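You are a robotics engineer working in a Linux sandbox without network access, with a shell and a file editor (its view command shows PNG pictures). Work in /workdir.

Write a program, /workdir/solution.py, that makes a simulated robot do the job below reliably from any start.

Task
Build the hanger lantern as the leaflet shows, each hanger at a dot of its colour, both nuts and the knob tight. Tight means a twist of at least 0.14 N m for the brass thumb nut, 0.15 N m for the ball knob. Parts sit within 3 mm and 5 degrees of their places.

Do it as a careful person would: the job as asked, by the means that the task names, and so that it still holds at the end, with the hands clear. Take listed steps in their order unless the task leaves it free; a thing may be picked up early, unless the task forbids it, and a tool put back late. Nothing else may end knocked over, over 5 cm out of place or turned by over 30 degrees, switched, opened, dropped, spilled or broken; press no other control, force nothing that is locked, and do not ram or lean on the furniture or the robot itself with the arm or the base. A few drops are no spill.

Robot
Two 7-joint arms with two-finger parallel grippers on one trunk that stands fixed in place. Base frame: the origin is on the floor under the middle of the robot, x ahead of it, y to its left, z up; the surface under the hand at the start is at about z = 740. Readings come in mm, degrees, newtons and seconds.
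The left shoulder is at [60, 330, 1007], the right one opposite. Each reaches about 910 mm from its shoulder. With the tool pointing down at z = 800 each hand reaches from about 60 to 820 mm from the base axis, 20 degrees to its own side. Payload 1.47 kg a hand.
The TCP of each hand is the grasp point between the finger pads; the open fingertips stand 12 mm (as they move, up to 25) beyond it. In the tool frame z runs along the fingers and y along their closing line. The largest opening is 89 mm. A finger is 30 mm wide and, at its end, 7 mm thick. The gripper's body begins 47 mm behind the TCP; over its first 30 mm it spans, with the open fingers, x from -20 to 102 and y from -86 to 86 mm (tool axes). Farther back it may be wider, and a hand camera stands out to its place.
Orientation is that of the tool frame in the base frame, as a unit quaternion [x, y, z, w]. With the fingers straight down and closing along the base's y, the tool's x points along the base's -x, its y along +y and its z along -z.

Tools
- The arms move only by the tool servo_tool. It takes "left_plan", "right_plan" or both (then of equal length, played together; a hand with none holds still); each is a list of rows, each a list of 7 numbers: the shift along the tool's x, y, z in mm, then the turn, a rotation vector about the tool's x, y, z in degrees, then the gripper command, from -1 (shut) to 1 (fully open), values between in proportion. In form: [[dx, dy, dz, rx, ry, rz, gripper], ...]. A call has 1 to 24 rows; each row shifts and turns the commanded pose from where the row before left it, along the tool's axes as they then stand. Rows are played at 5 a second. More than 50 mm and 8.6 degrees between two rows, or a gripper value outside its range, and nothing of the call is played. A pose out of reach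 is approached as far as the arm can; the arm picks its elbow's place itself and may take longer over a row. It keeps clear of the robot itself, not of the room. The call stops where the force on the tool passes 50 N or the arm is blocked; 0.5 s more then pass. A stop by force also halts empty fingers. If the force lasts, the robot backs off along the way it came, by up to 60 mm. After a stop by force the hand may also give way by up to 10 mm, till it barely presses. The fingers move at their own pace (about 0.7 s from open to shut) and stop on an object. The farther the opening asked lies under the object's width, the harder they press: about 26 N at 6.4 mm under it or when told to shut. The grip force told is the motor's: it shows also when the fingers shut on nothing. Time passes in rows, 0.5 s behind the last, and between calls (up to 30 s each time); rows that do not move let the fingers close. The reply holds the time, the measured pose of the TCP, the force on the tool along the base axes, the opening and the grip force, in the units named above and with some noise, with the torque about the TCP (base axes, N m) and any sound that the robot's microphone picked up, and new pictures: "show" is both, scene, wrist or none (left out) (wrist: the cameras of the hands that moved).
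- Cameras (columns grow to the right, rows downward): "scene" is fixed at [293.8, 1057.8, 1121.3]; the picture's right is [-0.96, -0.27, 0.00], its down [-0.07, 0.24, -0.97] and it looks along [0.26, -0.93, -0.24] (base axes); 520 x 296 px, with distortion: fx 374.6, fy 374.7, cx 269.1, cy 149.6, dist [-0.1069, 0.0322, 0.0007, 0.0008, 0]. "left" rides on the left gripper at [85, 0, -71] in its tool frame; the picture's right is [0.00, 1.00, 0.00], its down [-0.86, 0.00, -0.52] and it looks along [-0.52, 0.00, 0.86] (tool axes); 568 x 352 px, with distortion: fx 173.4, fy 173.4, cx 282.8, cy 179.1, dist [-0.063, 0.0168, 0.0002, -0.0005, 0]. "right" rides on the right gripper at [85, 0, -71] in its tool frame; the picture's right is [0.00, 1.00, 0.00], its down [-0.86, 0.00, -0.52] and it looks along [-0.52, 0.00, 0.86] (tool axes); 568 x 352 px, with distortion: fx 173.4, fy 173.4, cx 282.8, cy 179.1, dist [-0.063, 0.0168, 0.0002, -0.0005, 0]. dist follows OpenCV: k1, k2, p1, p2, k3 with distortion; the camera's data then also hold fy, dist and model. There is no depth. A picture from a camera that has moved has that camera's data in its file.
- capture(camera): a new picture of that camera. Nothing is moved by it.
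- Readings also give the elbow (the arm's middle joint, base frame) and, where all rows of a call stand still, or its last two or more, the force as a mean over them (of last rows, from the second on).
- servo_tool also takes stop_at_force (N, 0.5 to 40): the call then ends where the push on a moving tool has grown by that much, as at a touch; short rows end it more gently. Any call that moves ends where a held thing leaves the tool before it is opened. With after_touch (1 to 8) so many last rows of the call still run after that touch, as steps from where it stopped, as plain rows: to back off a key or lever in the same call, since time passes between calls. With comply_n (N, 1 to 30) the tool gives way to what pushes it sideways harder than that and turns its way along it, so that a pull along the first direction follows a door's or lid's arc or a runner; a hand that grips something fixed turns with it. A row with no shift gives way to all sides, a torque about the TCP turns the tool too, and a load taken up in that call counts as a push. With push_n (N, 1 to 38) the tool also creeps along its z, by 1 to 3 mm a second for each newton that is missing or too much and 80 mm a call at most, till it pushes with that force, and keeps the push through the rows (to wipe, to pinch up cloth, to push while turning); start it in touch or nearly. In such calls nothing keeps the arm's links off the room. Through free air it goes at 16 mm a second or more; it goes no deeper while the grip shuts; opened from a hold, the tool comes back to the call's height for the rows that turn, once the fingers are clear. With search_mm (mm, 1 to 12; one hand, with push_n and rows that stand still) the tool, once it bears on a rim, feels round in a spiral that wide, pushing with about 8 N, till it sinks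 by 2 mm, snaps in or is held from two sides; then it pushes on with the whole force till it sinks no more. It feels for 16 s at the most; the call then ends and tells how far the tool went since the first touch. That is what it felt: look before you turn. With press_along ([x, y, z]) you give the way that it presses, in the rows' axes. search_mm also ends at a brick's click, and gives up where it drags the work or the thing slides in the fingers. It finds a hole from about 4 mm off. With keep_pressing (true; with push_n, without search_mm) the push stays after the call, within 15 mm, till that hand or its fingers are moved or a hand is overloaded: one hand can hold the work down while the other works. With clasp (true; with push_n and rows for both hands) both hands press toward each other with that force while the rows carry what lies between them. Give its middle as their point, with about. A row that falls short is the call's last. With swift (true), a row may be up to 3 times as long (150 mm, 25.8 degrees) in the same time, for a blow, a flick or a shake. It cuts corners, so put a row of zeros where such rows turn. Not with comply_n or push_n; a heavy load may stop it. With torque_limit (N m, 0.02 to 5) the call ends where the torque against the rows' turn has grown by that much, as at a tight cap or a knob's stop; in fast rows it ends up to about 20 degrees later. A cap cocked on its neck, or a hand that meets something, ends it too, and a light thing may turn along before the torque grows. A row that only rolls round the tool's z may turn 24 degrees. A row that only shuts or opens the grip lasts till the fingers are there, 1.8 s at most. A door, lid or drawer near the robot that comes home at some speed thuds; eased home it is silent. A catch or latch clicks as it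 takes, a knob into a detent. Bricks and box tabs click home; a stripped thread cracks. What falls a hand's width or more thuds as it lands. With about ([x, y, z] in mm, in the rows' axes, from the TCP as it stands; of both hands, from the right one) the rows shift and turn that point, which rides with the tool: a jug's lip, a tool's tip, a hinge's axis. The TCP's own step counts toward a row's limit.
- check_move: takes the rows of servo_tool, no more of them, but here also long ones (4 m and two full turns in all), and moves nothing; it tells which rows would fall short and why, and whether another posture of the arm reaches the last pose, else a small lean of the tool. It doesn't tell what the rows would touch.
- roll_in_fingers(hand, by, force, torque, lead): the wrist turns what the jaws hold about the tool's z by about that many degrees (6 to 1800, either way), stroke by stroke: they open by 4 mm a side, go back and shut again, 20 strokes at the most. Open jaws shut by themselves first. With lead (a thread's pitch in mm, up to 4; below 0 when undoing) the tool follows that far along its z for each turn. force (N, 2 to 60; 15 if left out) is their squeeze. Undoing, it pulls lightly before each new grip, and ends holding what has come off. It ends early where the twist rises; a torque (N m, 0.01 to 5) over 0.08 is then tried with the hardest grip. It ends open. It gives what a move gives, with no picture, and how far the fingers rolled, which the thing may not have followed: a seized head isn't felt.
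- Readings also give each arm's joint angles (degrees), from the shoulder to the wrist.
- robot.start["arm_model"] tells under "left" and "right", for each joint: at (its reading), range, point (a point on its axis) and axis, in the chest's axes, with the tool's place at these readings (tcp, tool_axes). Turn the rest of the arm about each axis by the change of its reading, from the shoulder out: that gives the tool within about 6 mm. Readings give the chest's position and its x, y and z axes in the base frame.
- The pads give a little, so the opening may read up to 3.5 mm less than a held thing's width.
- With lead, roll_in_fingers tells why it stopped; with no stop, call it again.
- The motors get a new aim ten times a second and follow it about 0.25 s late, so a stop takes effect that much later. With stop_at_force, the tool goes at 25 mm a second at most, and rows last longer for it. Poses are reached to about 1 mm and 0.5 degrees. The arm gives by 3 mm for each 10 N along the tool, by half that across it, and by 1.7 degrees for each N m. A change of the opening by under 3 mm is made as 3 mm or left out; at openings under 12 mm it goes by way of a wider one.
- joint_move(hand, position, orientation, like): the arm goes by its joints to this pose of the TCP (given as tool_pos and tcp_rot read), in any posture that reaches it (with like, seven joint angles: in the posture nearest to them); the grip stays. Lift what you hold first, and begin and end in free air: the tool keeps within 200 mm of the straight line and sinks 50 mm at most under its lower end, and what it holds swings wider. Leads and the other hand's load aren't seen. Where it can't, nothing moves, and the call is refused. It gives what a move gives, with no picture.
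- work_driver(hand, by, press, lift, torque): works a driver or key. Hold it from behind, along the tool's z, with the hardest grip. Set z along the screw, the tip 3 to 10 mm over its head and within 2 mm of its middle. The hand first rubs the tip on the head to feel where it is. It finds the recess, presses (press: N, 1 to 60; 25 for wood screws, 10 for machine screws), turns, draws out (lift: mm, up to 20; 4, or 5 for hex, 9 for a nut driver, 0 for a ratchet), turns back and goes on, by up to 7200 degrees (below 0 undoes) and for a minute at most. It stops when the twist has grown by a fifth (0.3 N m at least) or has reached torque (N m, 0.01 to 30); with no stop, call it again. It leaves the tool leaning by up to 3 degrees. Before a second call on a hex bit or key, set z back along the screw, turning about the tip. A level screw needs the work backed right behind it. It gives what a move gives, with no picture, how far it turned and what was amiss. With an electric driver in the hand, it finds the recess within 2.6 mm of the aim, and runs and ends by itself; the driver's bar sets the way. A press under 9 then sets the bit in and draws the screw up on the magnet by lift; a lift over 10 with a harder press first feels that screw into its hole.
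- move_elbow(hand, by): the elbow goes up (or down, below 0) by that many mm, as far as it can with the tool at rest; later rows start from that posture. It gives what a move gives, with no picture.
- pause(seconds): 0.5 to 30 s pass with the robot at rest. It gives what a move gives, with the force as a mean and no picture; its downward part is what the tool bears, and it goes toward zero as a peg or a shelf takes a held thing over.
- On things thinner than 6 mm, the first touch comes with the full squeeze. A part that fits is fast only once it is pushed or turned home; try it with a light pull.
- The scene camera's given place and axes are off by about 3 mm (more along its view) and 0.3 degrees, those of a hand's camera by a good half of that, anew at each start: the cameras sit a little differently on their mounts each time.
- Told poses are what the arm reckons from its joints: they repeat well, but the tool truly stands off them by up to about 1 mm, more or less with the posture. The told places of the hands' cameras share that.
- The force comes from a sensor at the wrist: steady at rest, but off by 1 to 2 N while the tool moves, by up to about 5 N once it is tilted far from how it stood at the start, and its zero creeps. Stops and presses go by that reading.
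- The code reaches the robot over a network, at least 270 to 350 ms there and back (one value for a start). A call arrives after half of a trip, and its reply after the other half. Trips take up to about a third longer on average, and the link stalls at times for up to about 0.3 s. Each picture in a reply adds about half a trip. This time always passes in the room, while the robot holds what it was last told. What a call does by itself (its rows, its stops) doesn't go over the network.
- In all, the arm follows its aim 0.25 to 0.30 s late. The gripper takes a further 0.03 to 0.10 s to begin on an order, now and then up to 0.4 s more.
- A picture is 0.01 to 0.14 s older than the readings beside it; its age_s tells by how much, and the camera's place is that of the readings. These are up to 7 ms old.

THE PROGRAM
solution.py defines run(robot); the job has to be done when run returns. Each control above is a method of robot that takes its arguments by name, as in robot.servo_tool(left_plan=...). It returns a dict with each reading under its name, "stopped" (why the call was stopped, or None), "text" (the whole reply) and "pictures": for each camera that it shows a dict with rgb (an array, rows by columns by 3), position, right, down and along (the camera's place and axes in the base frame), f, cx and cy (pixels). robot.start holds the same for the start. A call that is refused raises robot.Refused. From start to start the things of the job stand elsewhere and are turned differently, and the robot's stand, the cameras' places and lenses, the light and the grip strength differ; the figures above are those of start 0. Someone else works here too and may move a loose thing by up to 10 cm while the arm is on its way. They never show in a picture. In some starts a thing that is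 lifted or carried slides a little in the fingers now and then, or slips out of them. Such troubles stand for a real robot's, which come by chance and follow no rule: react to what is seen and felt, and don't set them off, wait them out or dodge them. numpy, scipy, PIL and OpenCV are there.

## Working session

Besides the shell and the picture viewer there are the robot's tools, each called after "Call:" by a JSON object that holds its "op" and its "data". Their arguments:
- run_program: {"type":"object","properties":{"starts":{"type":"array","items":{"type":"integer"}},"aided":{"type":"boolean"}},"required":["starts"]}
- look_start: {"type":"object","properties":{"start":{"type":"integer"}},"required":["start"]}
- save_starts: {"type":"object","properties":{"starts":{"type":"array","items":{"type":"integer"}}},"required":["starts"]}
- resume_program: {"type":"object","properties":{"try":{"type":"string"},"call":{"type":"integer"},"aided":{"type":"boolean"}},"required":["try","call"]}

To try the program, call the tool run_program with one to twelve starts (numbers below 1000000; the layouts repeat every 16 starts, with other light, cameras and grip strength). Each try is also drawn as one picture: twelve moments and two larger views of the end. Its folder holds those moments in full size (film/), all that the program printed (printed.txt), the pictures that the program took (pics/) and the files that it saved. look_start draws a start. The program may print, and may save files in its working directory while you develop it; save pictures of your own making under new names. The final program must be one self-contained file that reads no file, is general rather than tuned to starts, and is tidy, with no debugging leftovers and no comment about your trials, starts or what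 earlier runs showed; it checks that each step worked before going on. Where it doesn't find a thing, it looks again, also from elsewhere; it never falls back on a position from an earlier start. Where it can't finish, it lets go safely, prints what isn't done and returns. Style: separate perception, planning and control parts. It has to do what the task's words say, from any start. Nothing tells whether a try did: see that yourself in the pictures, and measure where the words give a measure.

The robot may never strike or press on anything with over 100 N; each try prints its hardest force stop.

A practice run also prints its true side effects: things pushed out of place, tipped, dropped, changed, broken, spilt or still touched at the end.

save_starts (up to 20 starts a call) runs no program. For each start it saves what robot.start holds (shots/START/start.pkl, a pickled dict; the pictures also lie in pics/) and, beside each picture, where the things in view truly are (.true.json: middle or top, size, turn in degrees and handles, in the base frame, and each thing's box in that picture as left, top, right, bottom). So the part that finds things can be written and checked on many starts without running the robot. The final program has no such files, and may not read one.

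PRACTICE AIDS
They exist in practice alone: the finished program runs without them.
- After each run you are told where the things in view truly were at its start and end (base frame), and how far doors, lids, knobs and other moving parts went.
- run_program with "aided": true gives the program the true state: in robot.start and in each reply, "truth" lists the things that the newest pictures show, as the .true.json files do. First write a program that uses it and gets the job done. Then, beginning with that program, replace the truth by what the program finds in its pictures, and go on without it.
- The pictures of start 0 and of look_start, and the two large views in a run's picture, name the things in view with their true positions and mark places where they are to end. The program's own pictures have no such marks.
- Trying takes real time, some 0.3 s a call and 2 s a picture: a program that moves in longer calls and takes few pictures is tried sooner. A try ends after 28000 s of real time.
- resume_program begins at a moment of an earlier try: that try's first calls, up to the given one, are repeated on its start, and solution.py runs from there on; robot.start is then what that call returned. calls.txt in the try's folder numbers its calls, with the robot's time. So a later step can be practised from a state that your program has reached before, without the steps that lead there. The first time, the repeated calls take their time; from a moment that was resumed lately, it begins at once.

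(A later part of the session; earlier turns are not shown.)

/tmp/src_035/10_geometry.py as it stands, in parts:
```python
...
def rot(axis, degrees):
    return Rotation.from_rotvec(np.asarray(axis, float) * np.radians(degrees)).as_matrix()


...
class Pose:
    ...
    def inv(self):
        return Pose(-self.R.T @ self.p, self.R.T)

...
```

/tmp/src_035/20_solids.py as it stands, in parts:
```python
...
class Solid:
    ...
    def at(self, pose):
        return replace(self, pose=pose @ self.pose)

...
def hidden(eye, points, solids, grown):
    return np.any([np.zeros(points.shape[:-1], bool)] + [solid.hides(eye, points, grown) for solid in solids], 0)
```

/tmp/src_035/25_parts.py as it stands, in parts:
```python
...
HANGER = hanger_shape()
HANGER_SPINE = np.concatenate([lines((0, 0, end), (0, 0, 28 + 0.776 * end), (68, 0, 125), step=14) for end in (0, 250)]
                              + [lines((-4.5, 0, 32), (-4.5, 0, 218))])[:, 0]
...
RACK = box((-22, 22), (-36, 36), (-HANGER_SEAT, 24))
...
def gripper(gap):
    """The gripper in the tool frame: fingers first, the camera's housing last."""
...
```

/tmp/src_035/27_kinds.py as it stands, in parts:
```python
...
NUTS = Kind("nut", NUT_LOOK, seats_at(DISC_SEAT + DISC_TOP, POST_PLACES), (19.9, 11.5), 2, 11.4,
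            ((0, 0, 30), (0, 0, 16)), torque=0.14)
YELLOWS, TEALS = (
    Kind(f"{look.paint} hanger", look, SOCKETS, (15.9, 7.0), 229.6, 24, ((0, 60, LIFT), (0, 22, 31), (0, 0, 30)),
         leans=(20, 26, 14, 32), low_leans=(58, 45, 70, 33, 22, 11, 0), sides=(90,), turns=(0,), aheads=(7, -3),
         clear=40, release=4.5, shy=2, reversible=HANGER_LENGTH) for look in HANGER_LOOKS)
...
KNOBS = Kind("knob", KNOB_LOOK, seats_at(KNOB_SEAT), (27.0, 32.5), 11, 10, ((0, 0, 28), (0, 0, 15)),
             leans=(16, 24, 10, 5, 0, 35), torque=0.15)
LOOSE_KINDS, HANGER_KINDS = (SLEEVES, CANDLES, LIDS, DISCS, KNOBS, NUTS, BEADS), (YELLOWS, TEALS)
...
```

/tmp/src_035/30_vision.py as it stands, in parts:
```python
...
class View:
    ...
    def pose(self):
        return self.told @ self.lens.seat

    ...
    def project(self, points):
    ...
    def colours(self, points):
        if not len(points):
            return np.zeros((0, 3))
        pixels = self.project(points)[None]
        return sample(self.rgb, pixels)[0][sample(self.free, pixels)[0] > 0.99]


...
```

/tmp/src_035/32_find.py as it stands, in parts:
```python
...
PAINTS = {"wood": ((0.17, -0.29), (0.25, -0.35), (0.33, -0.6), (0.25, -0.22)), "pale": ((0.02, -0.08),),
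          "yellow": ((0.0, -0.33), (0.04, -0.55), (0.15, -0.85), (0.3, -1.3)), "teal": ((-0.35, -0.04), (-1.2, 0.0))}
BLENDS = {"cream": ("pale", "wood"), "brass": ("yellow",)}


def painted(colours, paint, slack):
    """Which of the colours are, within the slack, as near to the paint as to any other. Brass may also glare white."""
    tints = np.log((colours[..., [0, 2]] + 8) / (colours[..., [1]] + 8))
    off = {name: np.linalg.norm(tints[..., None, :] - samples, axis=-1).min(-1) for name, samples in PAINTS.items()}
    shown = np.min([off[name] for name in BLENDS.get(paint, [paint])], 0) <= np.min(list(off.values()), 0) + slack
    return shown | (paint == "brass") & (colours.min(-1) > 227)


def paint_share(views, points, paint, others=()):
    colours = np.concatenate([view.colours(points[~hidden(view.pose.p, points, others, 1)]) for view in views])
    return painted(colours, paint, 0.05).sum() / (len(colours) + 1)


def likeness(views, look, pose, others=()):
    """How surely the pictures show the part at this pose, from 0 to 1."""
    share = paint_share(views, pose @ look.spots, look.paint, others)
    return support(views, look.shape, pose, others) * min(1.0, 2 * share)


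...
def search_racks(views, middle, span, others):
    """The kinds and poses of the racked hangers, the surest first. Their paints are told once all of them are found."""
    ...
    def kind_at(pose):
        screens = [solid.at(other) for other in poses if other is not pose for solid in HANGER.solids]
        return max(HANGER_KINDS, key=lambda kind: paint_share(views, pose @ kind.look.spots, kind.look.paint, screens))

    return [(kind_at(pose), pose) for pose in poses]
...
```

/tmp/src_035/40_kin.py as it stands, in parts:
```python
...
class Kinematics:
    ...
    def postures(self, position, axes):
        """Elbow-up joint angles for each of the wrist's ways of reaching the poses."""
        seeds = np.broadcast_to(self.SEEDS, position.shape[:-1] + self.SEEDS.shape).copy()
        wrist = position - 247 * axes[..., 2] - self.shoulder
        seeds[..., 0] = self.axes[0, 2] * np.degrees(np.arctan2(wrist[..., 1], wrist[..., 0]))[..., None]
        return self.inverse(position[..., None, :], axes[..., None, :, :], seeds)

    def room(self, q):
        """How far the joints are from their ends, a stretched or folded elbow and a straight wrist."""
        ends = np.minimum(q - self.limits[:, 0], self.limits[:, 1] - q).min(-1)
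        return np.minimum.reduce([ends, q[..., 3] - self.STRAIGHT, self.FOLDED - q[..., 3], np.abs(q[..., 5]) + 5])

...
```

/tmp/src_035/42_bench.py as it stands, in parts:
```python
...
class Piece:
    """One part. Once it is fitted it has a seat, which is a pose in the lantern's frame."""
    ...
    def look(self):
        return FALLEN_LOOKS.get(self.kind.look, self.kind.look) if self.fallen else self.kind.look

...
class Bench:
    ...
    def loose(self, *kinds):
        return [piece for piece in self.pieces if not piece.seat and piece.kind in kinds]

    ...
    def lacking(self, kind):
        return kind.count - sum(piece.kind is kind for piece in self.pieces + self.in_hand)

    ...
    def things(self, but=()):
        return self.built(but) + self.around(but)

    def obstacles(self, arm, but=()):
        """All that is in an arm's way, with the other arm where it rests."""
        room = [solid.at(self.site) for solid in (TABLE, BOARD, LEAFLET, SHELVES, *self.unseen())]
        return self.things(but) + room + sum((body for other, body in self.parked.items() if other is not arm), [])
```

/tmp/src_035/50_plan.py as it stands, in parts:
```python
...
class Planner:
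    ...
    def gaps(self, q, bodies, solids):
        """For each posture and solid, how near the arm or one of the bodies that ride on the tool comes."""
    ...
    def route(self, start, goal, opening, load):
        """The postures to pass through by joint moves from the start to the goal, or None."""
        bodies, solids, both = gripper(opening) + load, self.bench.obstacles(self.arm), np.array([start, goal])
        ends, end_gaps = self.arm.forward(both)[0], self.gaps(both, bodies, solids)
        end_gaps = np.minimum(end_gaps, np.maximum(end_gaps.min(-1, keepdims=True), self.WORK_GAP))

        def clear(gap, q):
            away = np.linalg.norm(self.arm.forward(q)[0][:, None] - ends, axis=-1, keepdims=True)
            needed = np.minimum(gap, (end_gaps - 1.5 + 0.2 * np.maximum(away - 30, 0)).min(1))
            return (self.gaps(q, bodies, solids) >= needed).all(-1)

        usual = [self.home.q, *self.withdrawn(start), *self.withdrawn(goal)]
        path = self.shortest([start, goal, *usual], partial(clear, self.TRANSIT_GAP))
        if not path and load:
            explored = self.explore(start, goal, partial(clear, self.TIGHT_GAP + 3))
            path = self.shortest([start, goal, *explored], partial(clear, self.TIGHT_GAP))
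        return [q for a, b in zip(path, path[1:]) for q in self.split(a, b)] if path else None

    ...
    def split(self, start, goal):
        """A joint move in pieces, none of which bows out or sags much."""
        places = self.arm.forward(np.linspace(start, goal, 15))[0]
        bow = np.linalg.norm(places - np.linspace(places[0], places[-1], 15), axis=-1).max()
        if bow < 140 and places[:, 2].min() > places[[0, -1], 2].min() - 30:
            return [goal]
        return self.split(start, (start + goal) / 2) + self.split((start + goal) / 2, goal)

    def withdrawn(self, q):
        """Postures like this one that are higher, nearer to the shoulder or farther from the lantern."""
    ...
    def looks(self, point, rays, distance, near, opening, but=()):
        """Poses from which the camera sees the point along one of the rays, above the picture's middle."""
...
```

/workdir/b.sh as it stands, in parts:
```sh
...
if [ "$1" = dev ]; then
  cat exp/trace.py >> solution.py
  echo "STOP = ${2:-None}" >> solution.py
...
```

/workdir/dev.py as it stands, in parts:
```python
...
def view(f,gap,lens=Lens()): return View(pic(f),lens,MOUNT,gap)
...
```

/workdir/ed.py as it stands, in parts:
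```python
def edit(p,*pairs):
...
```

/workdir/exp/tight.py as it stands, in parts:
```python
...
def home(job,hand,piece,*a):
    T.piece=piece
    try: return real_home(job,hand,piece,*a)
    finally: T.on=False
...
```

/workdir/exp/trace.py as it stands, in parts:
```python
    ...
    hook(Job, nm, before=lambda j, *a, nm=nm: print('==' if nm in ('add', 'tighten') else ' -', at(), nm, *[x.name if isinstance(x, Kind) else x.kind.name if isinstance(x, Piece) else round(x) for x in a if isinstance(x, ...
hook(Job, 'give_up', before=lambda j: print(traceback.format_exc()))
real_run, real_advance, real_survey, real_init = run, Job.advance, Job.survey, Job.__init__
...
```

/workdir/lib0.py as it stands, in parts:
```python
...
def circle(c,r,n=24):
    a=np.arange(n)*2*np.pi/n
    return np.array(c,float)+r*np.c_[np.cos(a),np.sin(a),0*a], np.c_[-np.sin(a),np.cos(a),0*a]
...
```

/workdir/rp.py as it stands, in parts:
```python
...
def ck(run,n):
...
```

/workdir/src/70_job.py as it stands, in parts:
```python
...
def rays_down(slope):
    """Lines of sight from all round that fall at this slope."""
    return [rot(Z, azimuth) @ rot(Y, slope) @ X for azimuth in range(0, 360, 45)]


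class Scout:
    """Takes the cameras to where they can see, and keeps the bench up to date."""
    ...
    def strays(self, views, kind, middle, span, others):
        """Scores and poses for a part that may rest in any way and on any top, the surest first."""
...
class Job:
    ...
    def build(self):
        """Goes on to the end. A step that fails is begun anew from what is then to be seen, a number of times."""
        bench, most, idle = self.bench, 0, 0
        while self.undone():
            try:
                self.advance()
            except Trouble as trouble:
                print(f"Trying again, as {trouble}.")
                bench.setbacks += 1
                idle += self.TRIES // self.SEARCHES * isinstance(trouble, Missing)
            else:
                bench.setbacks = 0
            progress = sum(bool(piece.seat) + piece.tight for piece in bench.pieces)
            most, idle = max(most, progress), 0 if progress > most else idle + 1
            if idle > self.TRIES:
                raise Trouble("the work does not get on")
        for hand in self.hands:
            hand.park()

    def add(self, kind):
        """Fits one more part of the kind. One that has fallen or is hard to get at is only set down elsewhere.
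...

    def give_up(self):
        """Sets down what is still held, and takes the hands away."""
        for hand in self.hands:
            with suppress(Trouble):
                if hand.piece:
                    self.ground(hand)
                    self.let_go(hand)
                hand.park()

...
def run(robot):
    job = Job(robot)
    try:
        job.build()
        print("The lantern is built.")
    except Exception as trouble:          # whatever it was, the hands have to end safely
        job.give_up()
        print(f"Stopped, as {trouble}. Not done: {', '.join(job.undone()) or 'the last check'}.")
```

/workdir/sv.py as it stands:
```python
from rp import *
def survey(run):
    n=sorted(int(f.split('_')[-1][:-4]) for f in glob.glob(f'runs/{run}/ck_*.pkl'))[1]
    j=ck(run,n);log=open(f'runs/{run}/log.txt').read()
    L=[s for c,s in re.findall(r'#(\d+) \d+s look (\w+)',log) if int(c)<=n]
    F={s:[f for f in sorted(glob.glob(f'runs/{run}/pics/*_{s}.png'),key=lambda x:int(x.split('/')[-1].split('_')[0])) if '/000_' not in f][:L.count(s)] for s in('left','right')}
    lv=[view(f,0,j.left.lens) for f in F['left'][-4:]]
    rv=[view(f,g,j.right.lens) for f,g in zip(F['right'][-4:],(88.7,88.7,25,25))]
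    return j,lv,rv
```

```bash
cd /workdir; cp /tmp/solution_035.py solution.py; sed -n '38,200p' runs/036_start107/log.txt | cut -c1-170; ls runs/036_start107 runs/036_start107/pics | grep -v json | tr '\n' ' '
```

```text
   #19 41s jm r p[ 527.9 -223.4 1074.7] e[ 0.1 -0.7 -0.3] F[ 0.   0.1 -0.2] Tz0.01 gap88.7 q [7, 14, 0, 81, 12, 101, -143]
   #20 41s look right off [-0.  -0.8  0. ]
   #21 44s jm r p[ 618.5 -211.3 1074.9] e[ 0.4 -0.1 -0.2] F[ 0.2  0.1 -0.2] Tz0.02 gap88.7 q [5, 17, -1, 80, 19, 82, -88]
   #22 44s look right off [ 0.3 -0.3 -0.7]
   #23 46s play1 r p[ 618.2 -211.3 1074.8] e[ 0.1 -0.1 -0.3] F[0.1 0.  0. ] Tz0.01 gap24.8
   #24 48s jm r p[ 608.7   62.  1078.5] e[ 0.1 -0.5  0.2] F[ 0.2 -0.1 -0.3] Tz0.01 gap24.8 q [33, 24, 2, 74, 3, 61, -100]
   #25 49s jm r p[ 608.9   62.7 1039. ] e[0.3 0.2 0.7] F[-0.1  0.   0.3] Tz-0.01 gap24.8 q [33, 24, 2, 81, 3, 54, -100]
   #26 49s look right off [-0.1 -0.4 -0.5]
   #27 54s jm r p[ 618.    40.4 1035.2] e[-0.4  0.6  0.7] F[-0.7  0.5  0.1] Tz-0.05 gap24.8 q [34, 20, -2, 88, 9, 48, 62]
   #28 54s look right off [-0.2 -0.3 -0.4]
  CAL [-0.7  0.   1. ] [0.01, 0.07, -0.27] [667.3 105.1 749.6] y0.1 t0.1
  SEARCH yellow 1 4 [ 608.2 -203.7  748.3] (170, 140) 2.9s 
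      0.53 [ 513.1 -119.5  752.5] y0.1 t1.2 
      0.49 [ 653.2 -119.5  752.7] y0.1 t1.2 
      0.44 [ 653.8 -230.2  752.5] y0.5 t1.0 
      0.39 [ 514.2 -286.1  751.9] y0.6 t0.8 
      0.34 [ 514.7 -230.7  752.1] y0.4 t0.6
  SEARCH teal 1 4 [ 608.2 -203.7  748.3] (170, 140) 2.1s 
      0.49 [ 653.2 -174.6  752.4] y0.1 t1.2 
      0.44 [ 514.2 -175.   752.2] y0.1 t0.7 
      0.44 [ 653.8 -285.3  752.3] y0.2 t1.0 
      0.36 [ 514.2 -286.1  751.9] y0.6 t0.8
   #29 62s play1 r p[ 618.7   39.4 1034.4] e[ 0.3 -0.4 -0.1] F[ 0.  -0.1  0.1] Tz-0.01 gap0.0
   #30 64s jm r p[ 385.2 -273.2 1172.3] e[-0.1 -0.5  0.6] F[ 0.2 -0.4  0.1] Tz-0.01 gap0.0 q [10, -33, 0, 116, 0, 87, 0]
   #31 66s jm r p[ 385.1 -273.  1131.6] e[-0.2 -0.3 -0.1] F[-0.1  0.   0.1] Tz0.00 gap0.0 q [10, -36, 0, 124, 0, 82, 0]
== #31 66s add candle
   #32 68s jm r p[ 591.8 -223.9 1121.8] e[ 0.  -0.  -0.2] F[ 0.2  0.  -0.1] Tz-0.02 gap0.0 q [10, -2, 2, 100, 0, 63, 2]
   #33 68s look right off [ 0.2 -0.6 -0.1]
  SEARCH teal 1 1 [ 648.2 -213.6  748.3] 130 0.1s
  FALLEN 1 0.7s
   #34 70s jm r p[ 448.4 -242.6 1122. ] e[-0.2  0.1 -0. ] F[ 0.1 -0.2  0. ] Tz0.00 gap0.0 q [9, -30, 0, 125, 7, 66, -23]
   #35 70s look right off [-0.7 -0.4 -0.3]
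  SEARCH teal 1 1 [ 498.2 -213.7  748.3] 130 0.1s
  FALLEN 1 0.7s
   #36 74s jm r p[ 597.9  -94.  1123.1] e[-0.6 -1.4  1.1] F[ 0.2 -0.3  0. ] Tz0.01 gap0.0 q [19, 7, 4, 90, 1, 65, -7]
   #37 74s look right off [-0.7 -1.8  0.4]
  SEARCH teal 1 1 [648.1 -63.6 748.3] 130 0.1s
  FALLEN 1 0.6s
   #38 78s jm r p[ 592.5 -353.  1122.2] e[0.6 1.  0.3] F[ 0.  -0.1  0.2] Tz-0.01 gap0.0 q [6, -4, -7, 103, -4, 63, 10]
   #39 78s look right off [0.2 0.5 0.1]
  SEARCH teal 1 1 [ 648.3 -363.6  748.3] 130 0.3s
  FALLEN 1 0.8s
   #40 81s jm r p[ 448.   -90.1 1122.3] e[-0.5  2.6  0.3] F[-0.3 -0.2  0.1] Tz0.00 gap0.0 q [31, -19, 1, 117, -1, 63, 2]
   #41 81s look right off [ 0.1  0.8 -0.1]
  SEARCH teal 1 1 [498.1 -63.7 748.3] 130 0.1s
  FALLEN 1 0.7s 0.42 [ 468.5 -300.7  990.8] y84.3 t143.4 mid [ 451.  -342.4  868.3]
 - #41 81s inspect teal hanger [ 427.6 -444.2  790.2] y84.3 t36.6 True
   #42 85s play1 r p[ 448.7  -92.8 1122.4] e[ 0.2 -0.1  0.4] F[ 0.2 -0.5  0.2] Tz0.01 gap30.8
   #43 87s jm r p[ 429.8 -251.7 1129.4] e[ 0.  -0.9  0.3] F[ 0.1 -0.2  0. ] Tz-0.02 gap30.8 q [24, -19, 0, 112, -18, 89, -48]
   #44 87s look right off [ 0.  -0.8 -0.1]
   #45 90s jm r p[ 555.7 -369.8 1130.1] e[ 0.1 -0.7 -0.5] F[ 0.3 -0.3  0. ] Tz0.00 gap30.8 q [-5, 25, -1, 55, 2, 117, -14]
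   #46 90s look right off [-0.3 -0.6 -0.6]
  SEARCH teal 1 2 [ 449.4 -359.1  748.3] 30 0.0s
  FALLEN 2 1.2s
  SEARCH teal 1 2 [ 449.4 -359.1  748.3] 140 0.8s
  FALLEN 2 1.3s
       truth teal hanger [553.0, -175.0, 877.0] 0.0 1 [751.0, 1003.0]
       truth teal hanger [553.0, -285.0, 877.0] 0.0 1 [751.0, 1003.0]
       truth teal hanger [693.0, -175.0, 877.0] 0.0 1 [751.0, 1003.0]
       truth teal hanger [693.0, -285.0, 877.0] 0.0 1 [751.0, 1003.0]
   #47 96s jm r p[ 742.  -224.5 1120.4] e[ 0.2 -0.7 -1.6] F[ 0.2 -0.1  0.3] Tz-0.01 gap30.8 q [8, 33, 2, 53, -1, 75, -1]
   #48 96s look right off [ 0.  -1.  -1.4]
  SEARCH teal 1 1 [ 798.2 -213.5  748.3] 130 0.1s
  FALLEN 1 0.7s 0.59 [ 619.6 -545.9  844.3] y-117.7 t32.7 mid [ 636.2 -513.8  969.7]
 - #48 96s inspect teal hanger [ 619.6 -545.9  844.3] y-117.7 t32.7 True
   #49 101s jm r p[ 624.6 -390.5 1206.4] e[-0.1 -0.6 -0.5] F[0.1 0.  0.2] Tz-0.02 gap30.8 q [0, 21, 3, 53, -18, 100, -74]
   #50 101s look right off [-0.3 -1.  -1.6]
   #51 107s jm r p[ 601.6 -454.2 1223.9] e[-0.2  0.2  0.7] F[ 0.1 -0.4  0. ] Tz-0.02 gap30.8 q [-3, 22, -5, 48, -12, 104, 120]
   #52 107s look right off [-0.5  0.   0.1]
  SEARCH teal 1 2 [ 644.3 -498.3  748.3] 30 0.0s
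  FALLEN 2 1.3s
  SEARCH teal 1 2 [ 644.3 -498.3  748.3] 140 0.2s
  FALLEN 2 1.3s
       truth teal hanger [553.0, -175.0, 877.0] 0.0 1 [751.0, 1003.0]
       truth teal hanger [553.0, -285.0, 877.0] 0.0 1 [751.0, 1003.0]
       truth teal hanger [693.0, -175.0, 877.0] 0.0 1 [751.0, 1003.0]
       truth teal hanger [693.0, -285.0, 877.0] 0.0 1 [751.0, 1003.0]
   #53 112s jm r p[ 535.  -320.  1121.9] e[-0.1  0.2  0.1] F[ 0.  -0.2  0.3] Tz-0.01 gap30.8 q [9, 14, -1, 74, -13, 107, 136]
   #54 112s look right off [-0.2 -0.4 -0.4]
  SEARCH teal 1 1 [ 498.3 -363.7  748.3] 130 0.3s
  FALLEN 1 0.7s
   #55 117s jm r p[ 699.7  -81.6 1113.1] e[ 0.4 -0.   0.4] F[ 0.  -0.3  0.2] Tz-0.01 gap30.8 q [25, 30, 1, 59, -14, 72, 70]
   #56 117s look right off [ 0.  -0.4  0.5]
  SEARCH teal 1 1 [798.1 -63.5 748.3] 130 0.1s
  FALLEN 1 0.7s
   #57 120s jm r p[ 742.1 -353.3 1122.6] e[0.2 0.6 0.7] F[-0.1  0.2  0.2] Tz-0.02 gap30.8 q [-3, 30, 3, 56, -5, 74, 10]
   #58 120s look right off [-0.6 -0.5  0.2]
  SEARCH teal 1 1 [ 798.3 -363.5  748.3] 130 0.2s
  FALLEN 1 0.7s 0.51 [ 569.7 -674.1 1091.4] y49.3 t165.1 mid [ 612.8 -621.   980.2]
 - #58 120s inspect teal hanger [ 608.6 -622.8  849.8] y49.3 t14.9 True
   #59 124s jm r p[ 543.2 -476.2 1187.3] e[-0.  -0.5  0.5] F[ 0.  -0.2  0. ] Tz-0.03 gap30.8 q [-1, -13, -2, 108, -39, 66, 12]
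   #60 124s look right off [-0.1 -0.7  0.3]
  SEARCH teal 1 1 [ 599.6 -636.3  748.3] 30 0.0s
  FALLEN 1 0.7s
  SEARCH teal 1 1 [ 599.6 -636.3  748.3] 140 0.2s
  FALLEN 1 0.7s
       truth teal hanger [553.0, -175.0, 877.0] 0.0 1 [751.0, 1003.0]
       truth teal hanger [553.0, -285.0, 877.0] 0.0 1 [751.0, 1003.0]
       truth teal hanger [693.0, -175.0, 877.0] 0.0 1 [751.0, 1003.0]
       truth teal hanger [693.0, -285.0, 877.0] 0.0 1 [751.0, 1003.0]
   #61 128s play1 r p[ 543.4 -476.1 1187.4] e[ 0.2 -0.4  0.6] F[ 0.  -0.2  0.1] Tz-0.02 gap0.0
   #62 130s jm r p[ 385.  -272.3 1132. ] e[-0.3  0.4  0.3] F[0.1 0.2 0.1] Tz0.00 gap0.0 q [10, -36, 0, 124, 0, 82, 0]
   #63 132s jm l p[ 448.1  135.3 1121.8] e[-0.3  0.7 -0. ] F[-0.3 -0.1 -0.2] Tz0.01 gap0.0 q [25, -23, 1, 121, 2, 64, -5]
   #64 132s look left off [-0.5  0.8  0.4]
  SEARCH teal 1 1 [498.  106.3 748.3] 130 0.1s
  FALLEN 1 0.6s
   #65 136s jm l p[ 500.3  134.9 1298.3] e[ 0.1 -0.1 -0.8] F[-0.1 -0.3  0.1] Tz0.01 gap0.0 q [23, -13, 2, 87, -3, 76, -6]
   #66 136s look left off [-0.2 -0.2 -0.7]
  SEARCH teal 1 1 [668.  106.4 748.3] 130 0.1s
  FALLEN 1 0.5s
   #67 140s jm l p[ 711.1  135.3 1104. ] e[-0.6  0.2  0.5] F[ 0.  -0.1 -0.2] Tz0.02 gap0.0 q [18, 18, -2, 83, 3, 49, -16]
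   #68 140s look left off [-0.1  0.3  0.8]
  SEARCH teal 1 1 [838.  106.5 748.3] 130 0.1s
  FALLEN 1 0.5s
   #69 143s jm l p[ 591.6  265.  1122.1] e[ 0.2 -1.   0.2] F[-0.3  0.  -0.3] Tz-0.01 gap0.0 q [14, -4, -7, 102, 1, 62, -4]
   #70 143s look left off [ 0.  -0.9  0.5]
  SEARCH teal 1 1 [647.8 256.4 748.3] 130 0.1s
  FALLEN 1 0.6s
   #71 147s jm l p[ 442.5  265.1 1122.3] e[ 1.1 -0.8  0.4] F[-0.4 -0.4 -0.1] Tz0.02 gap0.0 q [9, -32, 0, 127, 1, 66, -1]
   #72 147s look left off [ 0.7 -0.5  0.6]
  SEARCH teal 1 1 [497.8 256.3 748.3] 130 0.1s
  FALLEN 1 0.6s
   #73 151s jm l p[ 742.   265.3 1122. ] e[ 0.6 -0.8  0.1] F[-0.1 -0.3 -0.1] Tz0.01 gap0.0 q [6, 31, -2, 55, 3, 75, -6]
   #74 151s look left off [ 0.7 -0.4  0.2]
  SEARCH teal 1 1 [797.8 256.5 748.3] 130 0.2s
  FALLEN 1 0.5s
   #75 154s jm l p[ 591.4  396.  1122.5] e[ 0.1 -0.1  0.5] F[-0.1 -0.2  0. ] Tz0.01 gap0.0 q [-3, -4, -3, 102, -1, 62, 4]
   #76 154s look left off [0.6 0.2 0.6]
  SEARCH teal 1 1 [647.7 406.4 748.3] 130 0.1s
  FALLEN 1 0.6s
   #77 157s jm l p[ 441.5  395.9 1122.3] e[ 0.2 -0.1  0.3] F[-0.4  0.  -0.2] Tz-0.02 gap0.0 q [-9, -33, -1, 128, 0, 66, 1]
   #78 157s look left off [ 0.7 -0.1  0.6]
  SEARCH teal 1 1 [497.7 406.3 748.3] 130 0.1s
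  FALLEN 1 0.7s
   #79 162s jm l p[ 740.7  396.6 1123.4] e[-0.6  0.4  1.4] F[-0.3  0.1 -0.4] Tz-0.02 gap0.0 q [-6, 31, 1, 56, -2, 75, 5]
   #80 162s look left off [-0.6  0.4  1.1]
  SEARCH teal 1 1 [797.7 406.5 748.3] 130 0.1s
  FALLEN 1 0.5s
   #81 165s jm l p[ 597.5  527.9 1122.4] e[-0.5  0.5  0.4] F[-0.4  0.  -0.1] Tz-0.02 gap0.0 q [-13, 4, -6, 93, -3, 64, 12]
   #82 165s look left off [-1.   0.7  0.7]
  SEARCH teal 1 1 [647.6 556.4 748.3] 130 0.1s
  FALLEN 1 0.5s
   #83 168s jm l p[ 447.3  527.5 1122.4] e[-0.7  0.2  0.4] F[-0.1 -0.1 -0.2] Tz-0.01 gap0.0 q [-26, -23, -1, 120, -1, 64, 4]
   #84 168s look left off [-1.1  0.3  0.3]
  SEARCH teal 1 1 [497.6 556.3 748.3] 130 0.1s
  FALLEN 1 0.5s
   #85 171s jm l p[ 671.6  528.1 1104.3] e[0.2 0.3 0.8] F[ 0.   0.  -0.1] Tz-0.03 gap0.0 q [-21, 10, 4, 94, -2, 46, 14]
   #86 171s look left off [-0.3  0.1  1.4]
  SEARCH teal 1 1 [797.6 556.5 748.3] 130 0.1s
  FALLEN 1 0.5s
Trying again, as a teal hanger is not to be seen.
dev stop
END #86 171s real 172
runs/036_start107: calls.txt ck_0.pkl ck_31.pkl ck_86.pkl film film.png log.txt pics printed.txt solution.py  runs/036_start107/pics: 000_left.png 000_right.png 000_scene.png 002_left.png 006_left.png 009_left.png 013_left.png 015_left.png 018_left.png 020_left.png 024_right.png 026_right.png 031_right.png 034_right.png 041_right.png 043_right.png 046_right.png 048_right.png 051_right.png 055_right.png 057_right.png 060_right.png 062_right.png 065_right.png 067_right.png 070_right.png 072_right.png 075_right.png 080_left.png 082_left.png 085_left.png 087_left.png 089_left.png 092_left.png 094_left.png 096_left.png 099_left.png 101_left.png 103_left.png 106_left.png 
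```

```bash
cd /workdir; cat > t71.py <<'E'
from sv import *
j,lv,rv=survey('036_start107');b=j.bench
b.pieces=[p for p in b.pieces if p.kind not in HANGER_KINDS];b.slots=[]
fh=search_racks(rv,b.site@Scout.RACKS_MIDDLE,(170,140),b.things([RACK]))
poses=[p for k,p in fh];ims=[]
for k,p in fh:
    scr=[s.at(o) for o in poses if o is not p for s in HANGER.solids]
    print(k.name,p.p,[[round(float(paint_share([v],p@k.look.spots,pt,scr)),2) for v in rv] for pt in('yellow','teal')])
p=min(poses,key=lambda p:np.linalg.norm(p.p[:2]-(514,-286)));scr=[s.at(o) for o in poses if o is not p for s in HANGER.solids]
for v in rv:
    P=p@YELLOWS.look.spots;h=hidden(v.pose.p,P,scr,1);c=v.project(P);m=c.mean(0);k=3
    im=cv2.warpAffine(v.rgb[...,::-1].astype(np.uint8),np.array([[k,0,170-k*m[0]],[0,k,170-k*m[1]]]),(340,340),flags=cv2.INTER_CUBIC)
    for q,hh in zip(c,h): cv2.circle(im,tuple(((q-m)*k+170).astype(int)),1,(255,0,0) if hh else (0,0,255),-1)
    ims.append(im);print(v.colours(P[~h]).astype(int).tolist())
cv2.imwrite('v/a.png',np.hstack(ims))
E
python t71.py
```

```text
yellow hanger [ 513.13 -119.55  752.54] [[0.89, 0.89, 0.88, 0.5], [0.0, 0.0, 0.0, 0.0]]
teal hanger [ 653.19 -174.57  752.4 ] [[0.0, 0.0, 0.0, 0.0], [0.0, 0.89, 0.0, 0.0]]
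yellow hanger [ 653.18 -119.5   752.7 ] [[0.88, 0.78, 0.0, 0.0], [0.0, 0.0, 0.0, 0.0]]
yellow hanger [ 653.83 -230.25  752.47] [[0.88, 0.89, 0.0, 0.0], [0.0, 0.0, 0.0, 0.0]]
teal hanger [ 514.23 -175.01  752.25] [[0.0, 0.0, 0.0, 0.0], [0.89, 0.89, 0.75, 0.0]]
teal hanger [ 653.79 -285.32  752.34] [[0.25, 0.0, 0.0, 0.0], [0.75, 0.89, 0.0, 0.0]]
yellow hanger [ 514.17 -286.08  751.88] [[0.78, 0.0, 0.0, 0.0], [0.22, 0.8, 0.0, 0.0]]
yellow hanger [ 514.75 -230.71  752.05] [[0.89, 0.89, 0.0, 0.0], [0.0, 0.0, 0.0, 0.0]]
[[43, 89, 80], [49, 66, 47], [56, 67, 48], [58, 69, 48], [60, 73, 50], [65, 77, 55], [62, 75, 53], [67, 79, 60]]
[[22, 66, 54], [17, 61, 50], [19, 61, 50], [22, 66, 55]]
[]
[]
```

View /workdir/v/a.png

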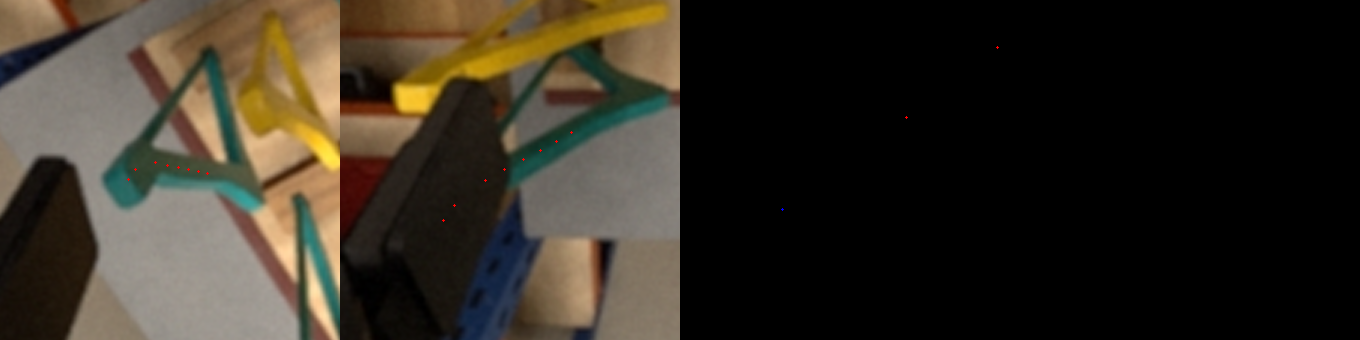

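```bash
cd /workdir; cat > t72.py <<'E'
from sv import *
runs=sorted(x.split('/')[1] for p in('030','031','032','033','034','036') for x in glob.glob(f'runs/{p}_*'))
H={0:[],1:[]};N=[];K=[];out=[]
def tint(c): return np.log((c[...,[0,2]]+8)/(c[...,[1]]+8))
for run in runs:
    try: j,lv,rv=survey(run)
    except Exception as e: continue
    b=j.bench;P=[p.pose for p in b.loose(*HANGER_KINDS)]
    for p in P:
        yel=round((b.site.inv@p).p[1]/55)%2==0
        scr=[s.at(o) for o in P if o is not p for s in HANGER.solids]
        row=[]
        for pts in (YELLOWS.look.spots,HANGER_SPINE[HANGER_SPINE[:,2]>40]):
            W=p@pts;c=np.concatenate([v.colours(W[~hidden(v.pose.p,W,scr,1)]) for v in rv]);row.append(c)
        H[yel].append((run,row))
    for kind,L in ((NUTS,N),(KNOBS,K)):
        for p in b.loose(kind):
            W=p.pose@kind.look.spots;L.append(np.concatenate([v.colours(W[~hidden(v.pose.p,W,b.things([p]),1)]) for v in lv]))
pickle.dump((H,N,K),open('/tmp/tints.pkl','wb'))
for k in (0,1):
    for f in (np.mean,np.median):
        print(k,f.__name__,*[('Y' if y else 'T',len(H[y]),np.sort([f(tint(r[k])[:,0]) for _,r in H[y]])[[0,1,2,-3,-2,-1]]) for y in (0,1)])
def shares(L,paint): return np.sort([painted(c,paint,.05).sum()/(len(c)+1) for c in L])[:8]
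for extra in ((),((-0.17,-0.3),),((-0.22,-0.28),)):
    PAINTS['teal']=((-0.35,-0.04),(-1.2,0.0),*extra)
    print(extra,'\n nut',shares(N,'brass'),'\n knob',shares(K,'teal'),'\n yellow',shares([r[0] for _,r in H[1]],'yellow'),'\n teal',shares([r[0] for _,r in H[0]],'teal'),
      '\n teal as yellow',np.sort([painted(r[0],'yellow',.05).mean() for _,r in H[0]])[-6:],'yellow as teal',np.sort([painted(r[0],'teal',.05).mean() for _,r in H[1]])[-6:])
E
time python t72.py
```

```text
0 mean ('T', 180, array([-0.95, -0.93, -0.92, -0.34, -0.32, -0.32])) ('Y', 178, array([0.  , 0.01, 0.01, 0.27, 0.29, 0.3 ], dtype=float32))
0 median ('T', 180, array([-1.16, -1.07, -1.01, -0.32, -0.28, -0.21])) ('Y', 178, array([0.  , 0.  , 0.  , 0.29, 0.31, 0.31], dtype=float32))
1 mean ('T', 180, array([-0.83, -0.8 , -0.77, -0.36, -0.35, -0.35])) ('Y', 178, array([0.  , 0.01, 0.03, 0.29, 0.29, 0.32], dtype=float32))
1 median ('T', 180, array([-0.81, -0.8 , -0.78, -0.32, -0.31, -0.28])) ('Y', 178, array([0.  , 0.  , 0.01, 0.3 , 0.31, 0.32], dtype=float32))
() 
 nut [0.58 0.58 0.65 0.65 0.65 0.65 0.65 0.68] 
 knob [0.95 0.95 0.95 0.95 0.95 0.95 0.95 0.95] 
 yellow [0.76 0.82 0.82 0.82 0.85 0.86 0.86 0.86] 
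 teal [0.46 0.53 0.59 0.59 0.59 0.59 0.65 0.65] 
 teal as yellow [0.44 0.46 0.46 0.5  0.5  0.58] yellow as teal [0.   0.   0.   0.   0.   0.08]
((-0.17, -0.3),) 
 nut [0.58 0.58 0.65 0.65 0.65 0.65 0.65 0.68] 
 knob [0.95 0.95 0.95 0.95 0.95 0.95 0.95 0.95] 
 yellow [0.76 0.82 0.82 0.82 0.85 0.86 0.86 0.86] 
 teal [0.65 0.67 0.67 0.67 0.67 0.73 0.73 0.74] 
 teal as yellow [0.23 0.27 0.27 0.27 0.27 0.28] yellow as teal [0.   0.   0.05 0.08 0.13 0.14]
((-0.22, -0.28),) 
 nut [0.58 0.58 0.65 0.65 0.65 0.65 0.65 0.68] 
 knob [0.95 0.95 0.95 0.95 0.95 0.95 0.95 0.95] 
 yellow [0.76 0.82 0.82 0.82 0.85 0.86 0.86 0.86] 
 teal [0.65 0.67 0.67 0.67 0.67 0.73 0.73 0.73] 
 teal as yellow [0.27 0.27 0.27 0.27 0.27 0.28] yellow as teal [0.   0.   0.   0.07 0.07 0.08]
real	0m16.793s
user	0m16.704s
sys	0m0.452s
```

```bash
cd /workdir; cat > t73.py <<'E'
from rp import *
j=ck('036_start107',31);b=j.bench;h=j.right;pl=h.planner
for n in ('040','045','052'):
    t=view(f'runs/035_start107/pics/{n}_right.png',30).tool
    print(n,t.p,'z',t.R[:,2],'x',t.R[:,0])
    q,ok=pl.arm.postures(t.p,t.R)
    for qq in q[ok]:
        if pl.arm.room(qq)>0:
            g=pl.gaps(qq[None],gripper(30.8),b.obstacles(pl.arm))[0];t0=time.time()
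            r=pl.route(qq,pl.home.q,0.0,[])
            print('  ',qq.round(),'room',pl.arm.room(qq).round(),'gap',g.min().round(1),g.argmin(),len(g),'withdrawn',len(pl.withdrawn(qq)),'home route',r and len(r),f'{time.time()-t0:.1f}s')
E
python t73.py
```

```text
040 [ 591.15 -224.34 1120.9 ] z [ 0.33  0.05 -0.94] x [0.93 0.17 0.33]
   [ 12.  -3.   0. 101.  -1.  62.   2.] room 61.0 gap 30.0 0 115 withdrawn 10 home route 1 0.1s
   [ 12.  -3.   0. 101.  -1.  62.   2.] room 61.0 gap 30.0 0 115 withdrawn 10 home route 1 0.1s
   [ 12.  -3.   0. 101.  -1.  62.   2.] room 61.0 gap 30.0 0 115 withdrawn 10 home route 1 0.1s
   [ 12.  -3.   0. 101.  -1.  62.   2.] room 61.0 gap 30.0 0 115 withdrawn 10 home route 1 0.1s
045 [ 469.32 -423.37 1015.04] z [-0.09 -0.51 -0.85] x [ 0.97 -0.25  0.04]
   [  3.  -7.   0. 120. -31.  77.  28.] room 42.0 gap 16.8 89 115 withdrawn 12 home route 1 0.1s
   [  3.  -7.   0. 120. -31.  77.  28.] room 42.0 gap 16.8 89 115 withdrawn 12 home route 1 0.1s
   [  3.  -7.   0. 120. -31.  77.  28.] room 42.0 gap 16.8 89 115 withdrawn 12 home route 1 0.1s
   [   5.   22.    0.   88.  149.  -80. -152.] room 15.0 gap 16.8 89 115 withdrawn 6 home route 2 0.1s
   [   5.   22.    0.   88.  149.  -80. -152.] room 15.0 gap 16.8 89 115 withdrawn 6 home route 2 0.1s
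   [   5.   22.    0.   88.  149.  -80. -152.] room 15.0 gap 16.8 89 115 withdrawn 6 home route 2 0.1s
052 [ 355.44 -423.23 1015.46] z [ 0.09 -0.51 -0.86] x [-0.97 -0.25  0.04]
   [ 10.  -9.   0. 126. 146. -67.  10.] room 28.0 gap 30.0 0 115 withdrawn 8 home route 4 0.8s
   [ 10.  -9.   0. 126. 146. -67.  10.] room 28.0 gap 30.0 0 115 withdrawn 8 home route 4 0.8s
   [ 10.  -9.   0. 126. 146. -67.  10.] room 28.0 gap 30.0 0 115 withdrawn 8 home route 4 0.8s
```

```bash
cd /workdir; cat > /tmp/e.py <<'E'
import sys; sys.path.insert(0,'/workdir')
from ed import edit
edit('src/32_find.py',('''          "yellow": ((0.0, -0.33), (0.04, -0.55), (0.15, -0.85), (0.3, -1.3)), "teal": ((-0.35, -0.04), (-1.2, 0.0))}
''','''          "yellow": ((0.0, -0.33), (0.04, -0.55), (0.15, -0.85), (0.3, -1.3)),
          "teal": ((-0.22, -0.28), (-0.35, -0.04), (-1.2, 0.0))}
'''),
(('''def painted(colours''','''    off = {name'''),'''def tints_of(colours):
    """How much red and how much blue there is against green, on a log scale. The paints are listed in these terms."""
    return np.log((colours[..., [0, 2]] + 8) / (colours[..., [1]] + 8))


def painted(colours, paint, slack):
    """Which of the colours are, within the slack, as near to the paint as to any other. Brass may also glare white."""
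    tints = tints_of(colours)
'''),
('''def paint_share(views, points, paint, others=()):
    colours = np.concatenate([view.colours(points[~hidden(view.pose.p, points, others, 1)]) for view in views])
''','''def colours_at(views, points, others):
    return np.concatenate([view.colours(points[~hidden(view.pose.p, points, others, 1)]) for view in views])


def paint_share(views, points, paint, others=()):
    colours = colours_at(views, points, others)
'''),
('''        return max(HANGER_KINDS, key=lambda kind: paint_share(views, pose @ kind.look.spots, kind.look.paint, screens))
''','''        colours = colours_at(views, pose @ HANGER_SPINE[HANGER_SPINE[:, 2] > 40], screens)
        return YELLOWS if (tints_of(colours)[:, 0] - YELLOW_REDNESS).sum() > 0 else TEALS
'''),
('''BLENDS = {''','''YELLOW_REDNESS = -0.16                    # a hanger with more red than this is yellow, and not teal
BLENDS = {'''))
edit('src/50_plan.py',('''        """The postures to pass through by joint moves from the start to the goal, or None."""''',
'''        """The postures to pass through by joint moves from the start to the goal, or None.

        With a load, or on the way home, a narrow and winding way is better than none.
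        """'''),
('''        if not path and load:''','''        if not path and (load or goal is self.home.q):'''))
E
python /tmp/e.py; awk 'length>120' src/*.py; cat > t74.py <<'E'
from rp import *
from multiprocessing import Pool
def job(a):
    run,n,seed=a
    j=ck(run,n);b=j.bench;rng=np.random.default_rng(seed);out=[]
    for it in range(14):
        h=j.hands[rng.integers(2)];pl=h.planner;s=1 if h is j.left else -1
        pt=b.site@[rng.uniform(-260,200),s*rng.uniform(100,560),rng.choice([0,0,120])]
        ph=Piece(TEALS,Pose(pt,rot(Z,rng.uniform(0,360))@rot(Y,rng.uniform(0,60))),stray=True)
        if s<0: b.pieces.append(ph)
        plans=pl.looks(pt,rays_down(55)+rays_down(73),rng.choice([170,230,360]),pl.home.q*[1,1,1,1,1,rng.choice([1,-1]),1],30.8,[ph])
        for p in plans[::max(1,len(plans)//5)][:5]:
            a=pl.route(p.q,pl.home.q.copy(),0.0,[]);t=time.process_time()
            c=a or pl.route(p.q,pl.home.q,0.0,[]);out.append((bool(a),bool(c),time.process_time()-t,p.q.round()))
        if s<0: b.pieces.remove(ph)
    return out
with Pool(2) as P: O=sum(P.map(job,[('036_start107',31,0),('036_start107',31,1),('034_start70',30,2),('034_start83',28,3)]),[])
print(len(O),'plain',sum(o[0] for o in O),'with fallback',sum(o[1] for o in O),'max t',max(o[2] for o in O))
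for o in O:
    if not o[1]: print(o)
E
time OMP_NUM_THREADS=1 OPENBLAS_NUM_THREADS=1 python t74.py
```

```text
214 plain 211 with fallback 214 max t 5.286290803
real	0m40.798s
user	1m5.494s
sys	0m0.482s
```

```bash
cd /workdir; cat > /tmp/e.py <<'E'
import sys; sys.path.insert(0,'/workdir')
from ed import edit
edit('src/70_job.py',('''                idle += self.TRIES // self.SEARCHES * isinstance(trouble, Missing)
''','''                idle += self.TRIES // self.SEARCHES * isinstance(trouble, Missing)
                if bench.setbacks > 1:
                    self.stand_back()
'''),('def give_up(self)','def stand_back(self)'),('job.give_up()','job.stand_back()'))
edit('exp/trace.py',("'give_up'","'stand_back'"))
E
python /tmp/e.py; cat > t75.py <<'E'
from sv import *
from multiprocessing import Pool
def one(run):
  try:
    j,lv,rv=survey(run);b=j.bench
    b.pieces=[p for p in b.pieces if p.kind not in HANGER_KINDS];b.slots=[]
    fh=search_racks(rv,b.site@Scout.RACKS_MIDDLE,(170,140),b.things([RACK]))
    for k,p in fh:
        if b.lacking(k): b.add(Piece(k,p,sure=True))
    true=[(x,y) for x in(-154.5,-14.5) for y in(-225,-280,-335,-390)]
    good=sum(any(np.linalg.norm((b.site.inv@p.pose).p[:2]-t)<6 and (p.kind is YELLOWS)==(t[1] in(-225,-335)) for p in b.loose(*HANGER_KINDS)) for t in true)
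    low=min(likeness(rv,p.kind.look,p.pose,b.things([RACK,*b.loose(*HANGER_KINDS)])) for p in b.loose(*HANGER_KINDS))
    return f"{run[4:]}:{good}/{len(fh)} {low:.2f}"
  except Exception as e: return f'{run} ERR {e!r}'
runs=sorted(x.split('/')[1] for p in('031','032','033','034','036') for x in glob.glob(f'runs/{p}_*'))[::-1]
cv2.setNumThreads(1)
with Pool(2) as P: print(*P.map(one,runs),sep=' | ')
j,lv,rv=survey('036_start107');b=j.bench
b.pieces=[p for p in b.pieces if p.kind not in HANGER_KINDS];b.slots=[]
for k,p in search_racks(rv,b.site@Scout.RACKS_MIDDLE,(170,140),b.things([RACK])): b.add(Piece(k,p,sure=True))
V_=[(view(f'runs/036_start107/pics/{n}_right.png',0,j.right.lens),V(*m,748.3)) for n,m in(('041',(648,-213)),('043',(498,-213)),('046',(648,-63)),('048',(648,-363)),('051',(498,-63)))]
for p in b.loose(*HANGER_KINDS):
    b.pieces.remove(p);r=[]
    for v,m in V_:
        f=j.scout.strays([v],p.kind,m,130,b.things([RACK]))
        r.append('-' if not f else f"{f[0][0]:.2f}{'ok' if np.linalg.norm(f[0][1].p-p.pose.p)<8 else 'BAD'}")
    print(p.kind.name,p.pose.p,r);b.pieces.append(p)
E
time OMP_NUM_THREADS=1 OPENBLAS_NUM_THREADS=1 python t75.py
```

```text
start107:8/8 0.34 | start96:8/8 0.35 | start93:8/8 0.45 | start92:8/8 0.39 | start91:8/8 0.42 | start89:8/8 0.42 | start84:8/8 0.36 | start83:8/8 0.34 | start70:8/8 0.47 | start95:8/8 0.38 | start94:8/8 0.38 | start90:8/8 0.37 | start88:8/8 0.40 | start87:8/9 0.47 | start86:8/8 0.42 | start85:8/8 0.42 | start82:8/8 0.44 | start81:8/8 0.36 | start80:8/8 0.36 | start71:8/8 0.46 | start68:8/8 0.38 | start79:8/8 0.40 | start78:8/8 0.42 | start77:8/8 0.43 | start75:8/8 0.41 | start74:8/8 0.40 | start72:8/8 0.42 | start71:8/8 0.45 | start70:8/8 0.46 | start68:8/8 0.39 | start67:8/8 0.35 | start66:8/8 0.44 | start64:8/8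 0.35 | start63:8/8 0.42 | start60:8/8 0.37 | start59:8/8 0.41 | start58:8/8 0.45 | start56:8/8 0.43 | start52:8/8 0.35 | start25:8/8 0.42 | start17:8/8 0.37
yellow hanger [ 513.13 -119.55  752.54] ['0.42ok', '0.51ok', '-', '0.52BAD', '0.47ok']
teal hanger [ 653.19 -174.57  752.4 ] ['0.49ok', '-', '0.49ok', '-', '0.45BAD']
yellow hanger [ 653.18 -119.5   752.7 ] ['0.53ok', '0.39BAD', '0.47ok', '0.44BAD', '0.50BAD']
yellow hanger [ 653.83 -230.25  752.47] ['0.36ok', '0.56BAD', '0.34BAD', '0.50ok', '0.59BAD']
teal hanger [ 514.23 -175.01  752.25] ['0.40ok', '0.49ok', '0.40BAD', '-', '0.47ok']
teal hanger [ 653.79 -285.32  752.34] ['0.51ok', '-', '0.40BAD', '0.52ok', '0.62BAD']
teal hanger [ 514.17 -286.08  751.88] ['0.36ok', '0.50ok', '0.40BAD', '0.39ok', '0.45BAD']
yellow hanger [ 514.75 -230.71  752.05] ['0.43BAD', '0.42ok', '-', '0.49ok', '-']
real	2m31.793s
user	4m7.608s
sys	0m1.027s
```

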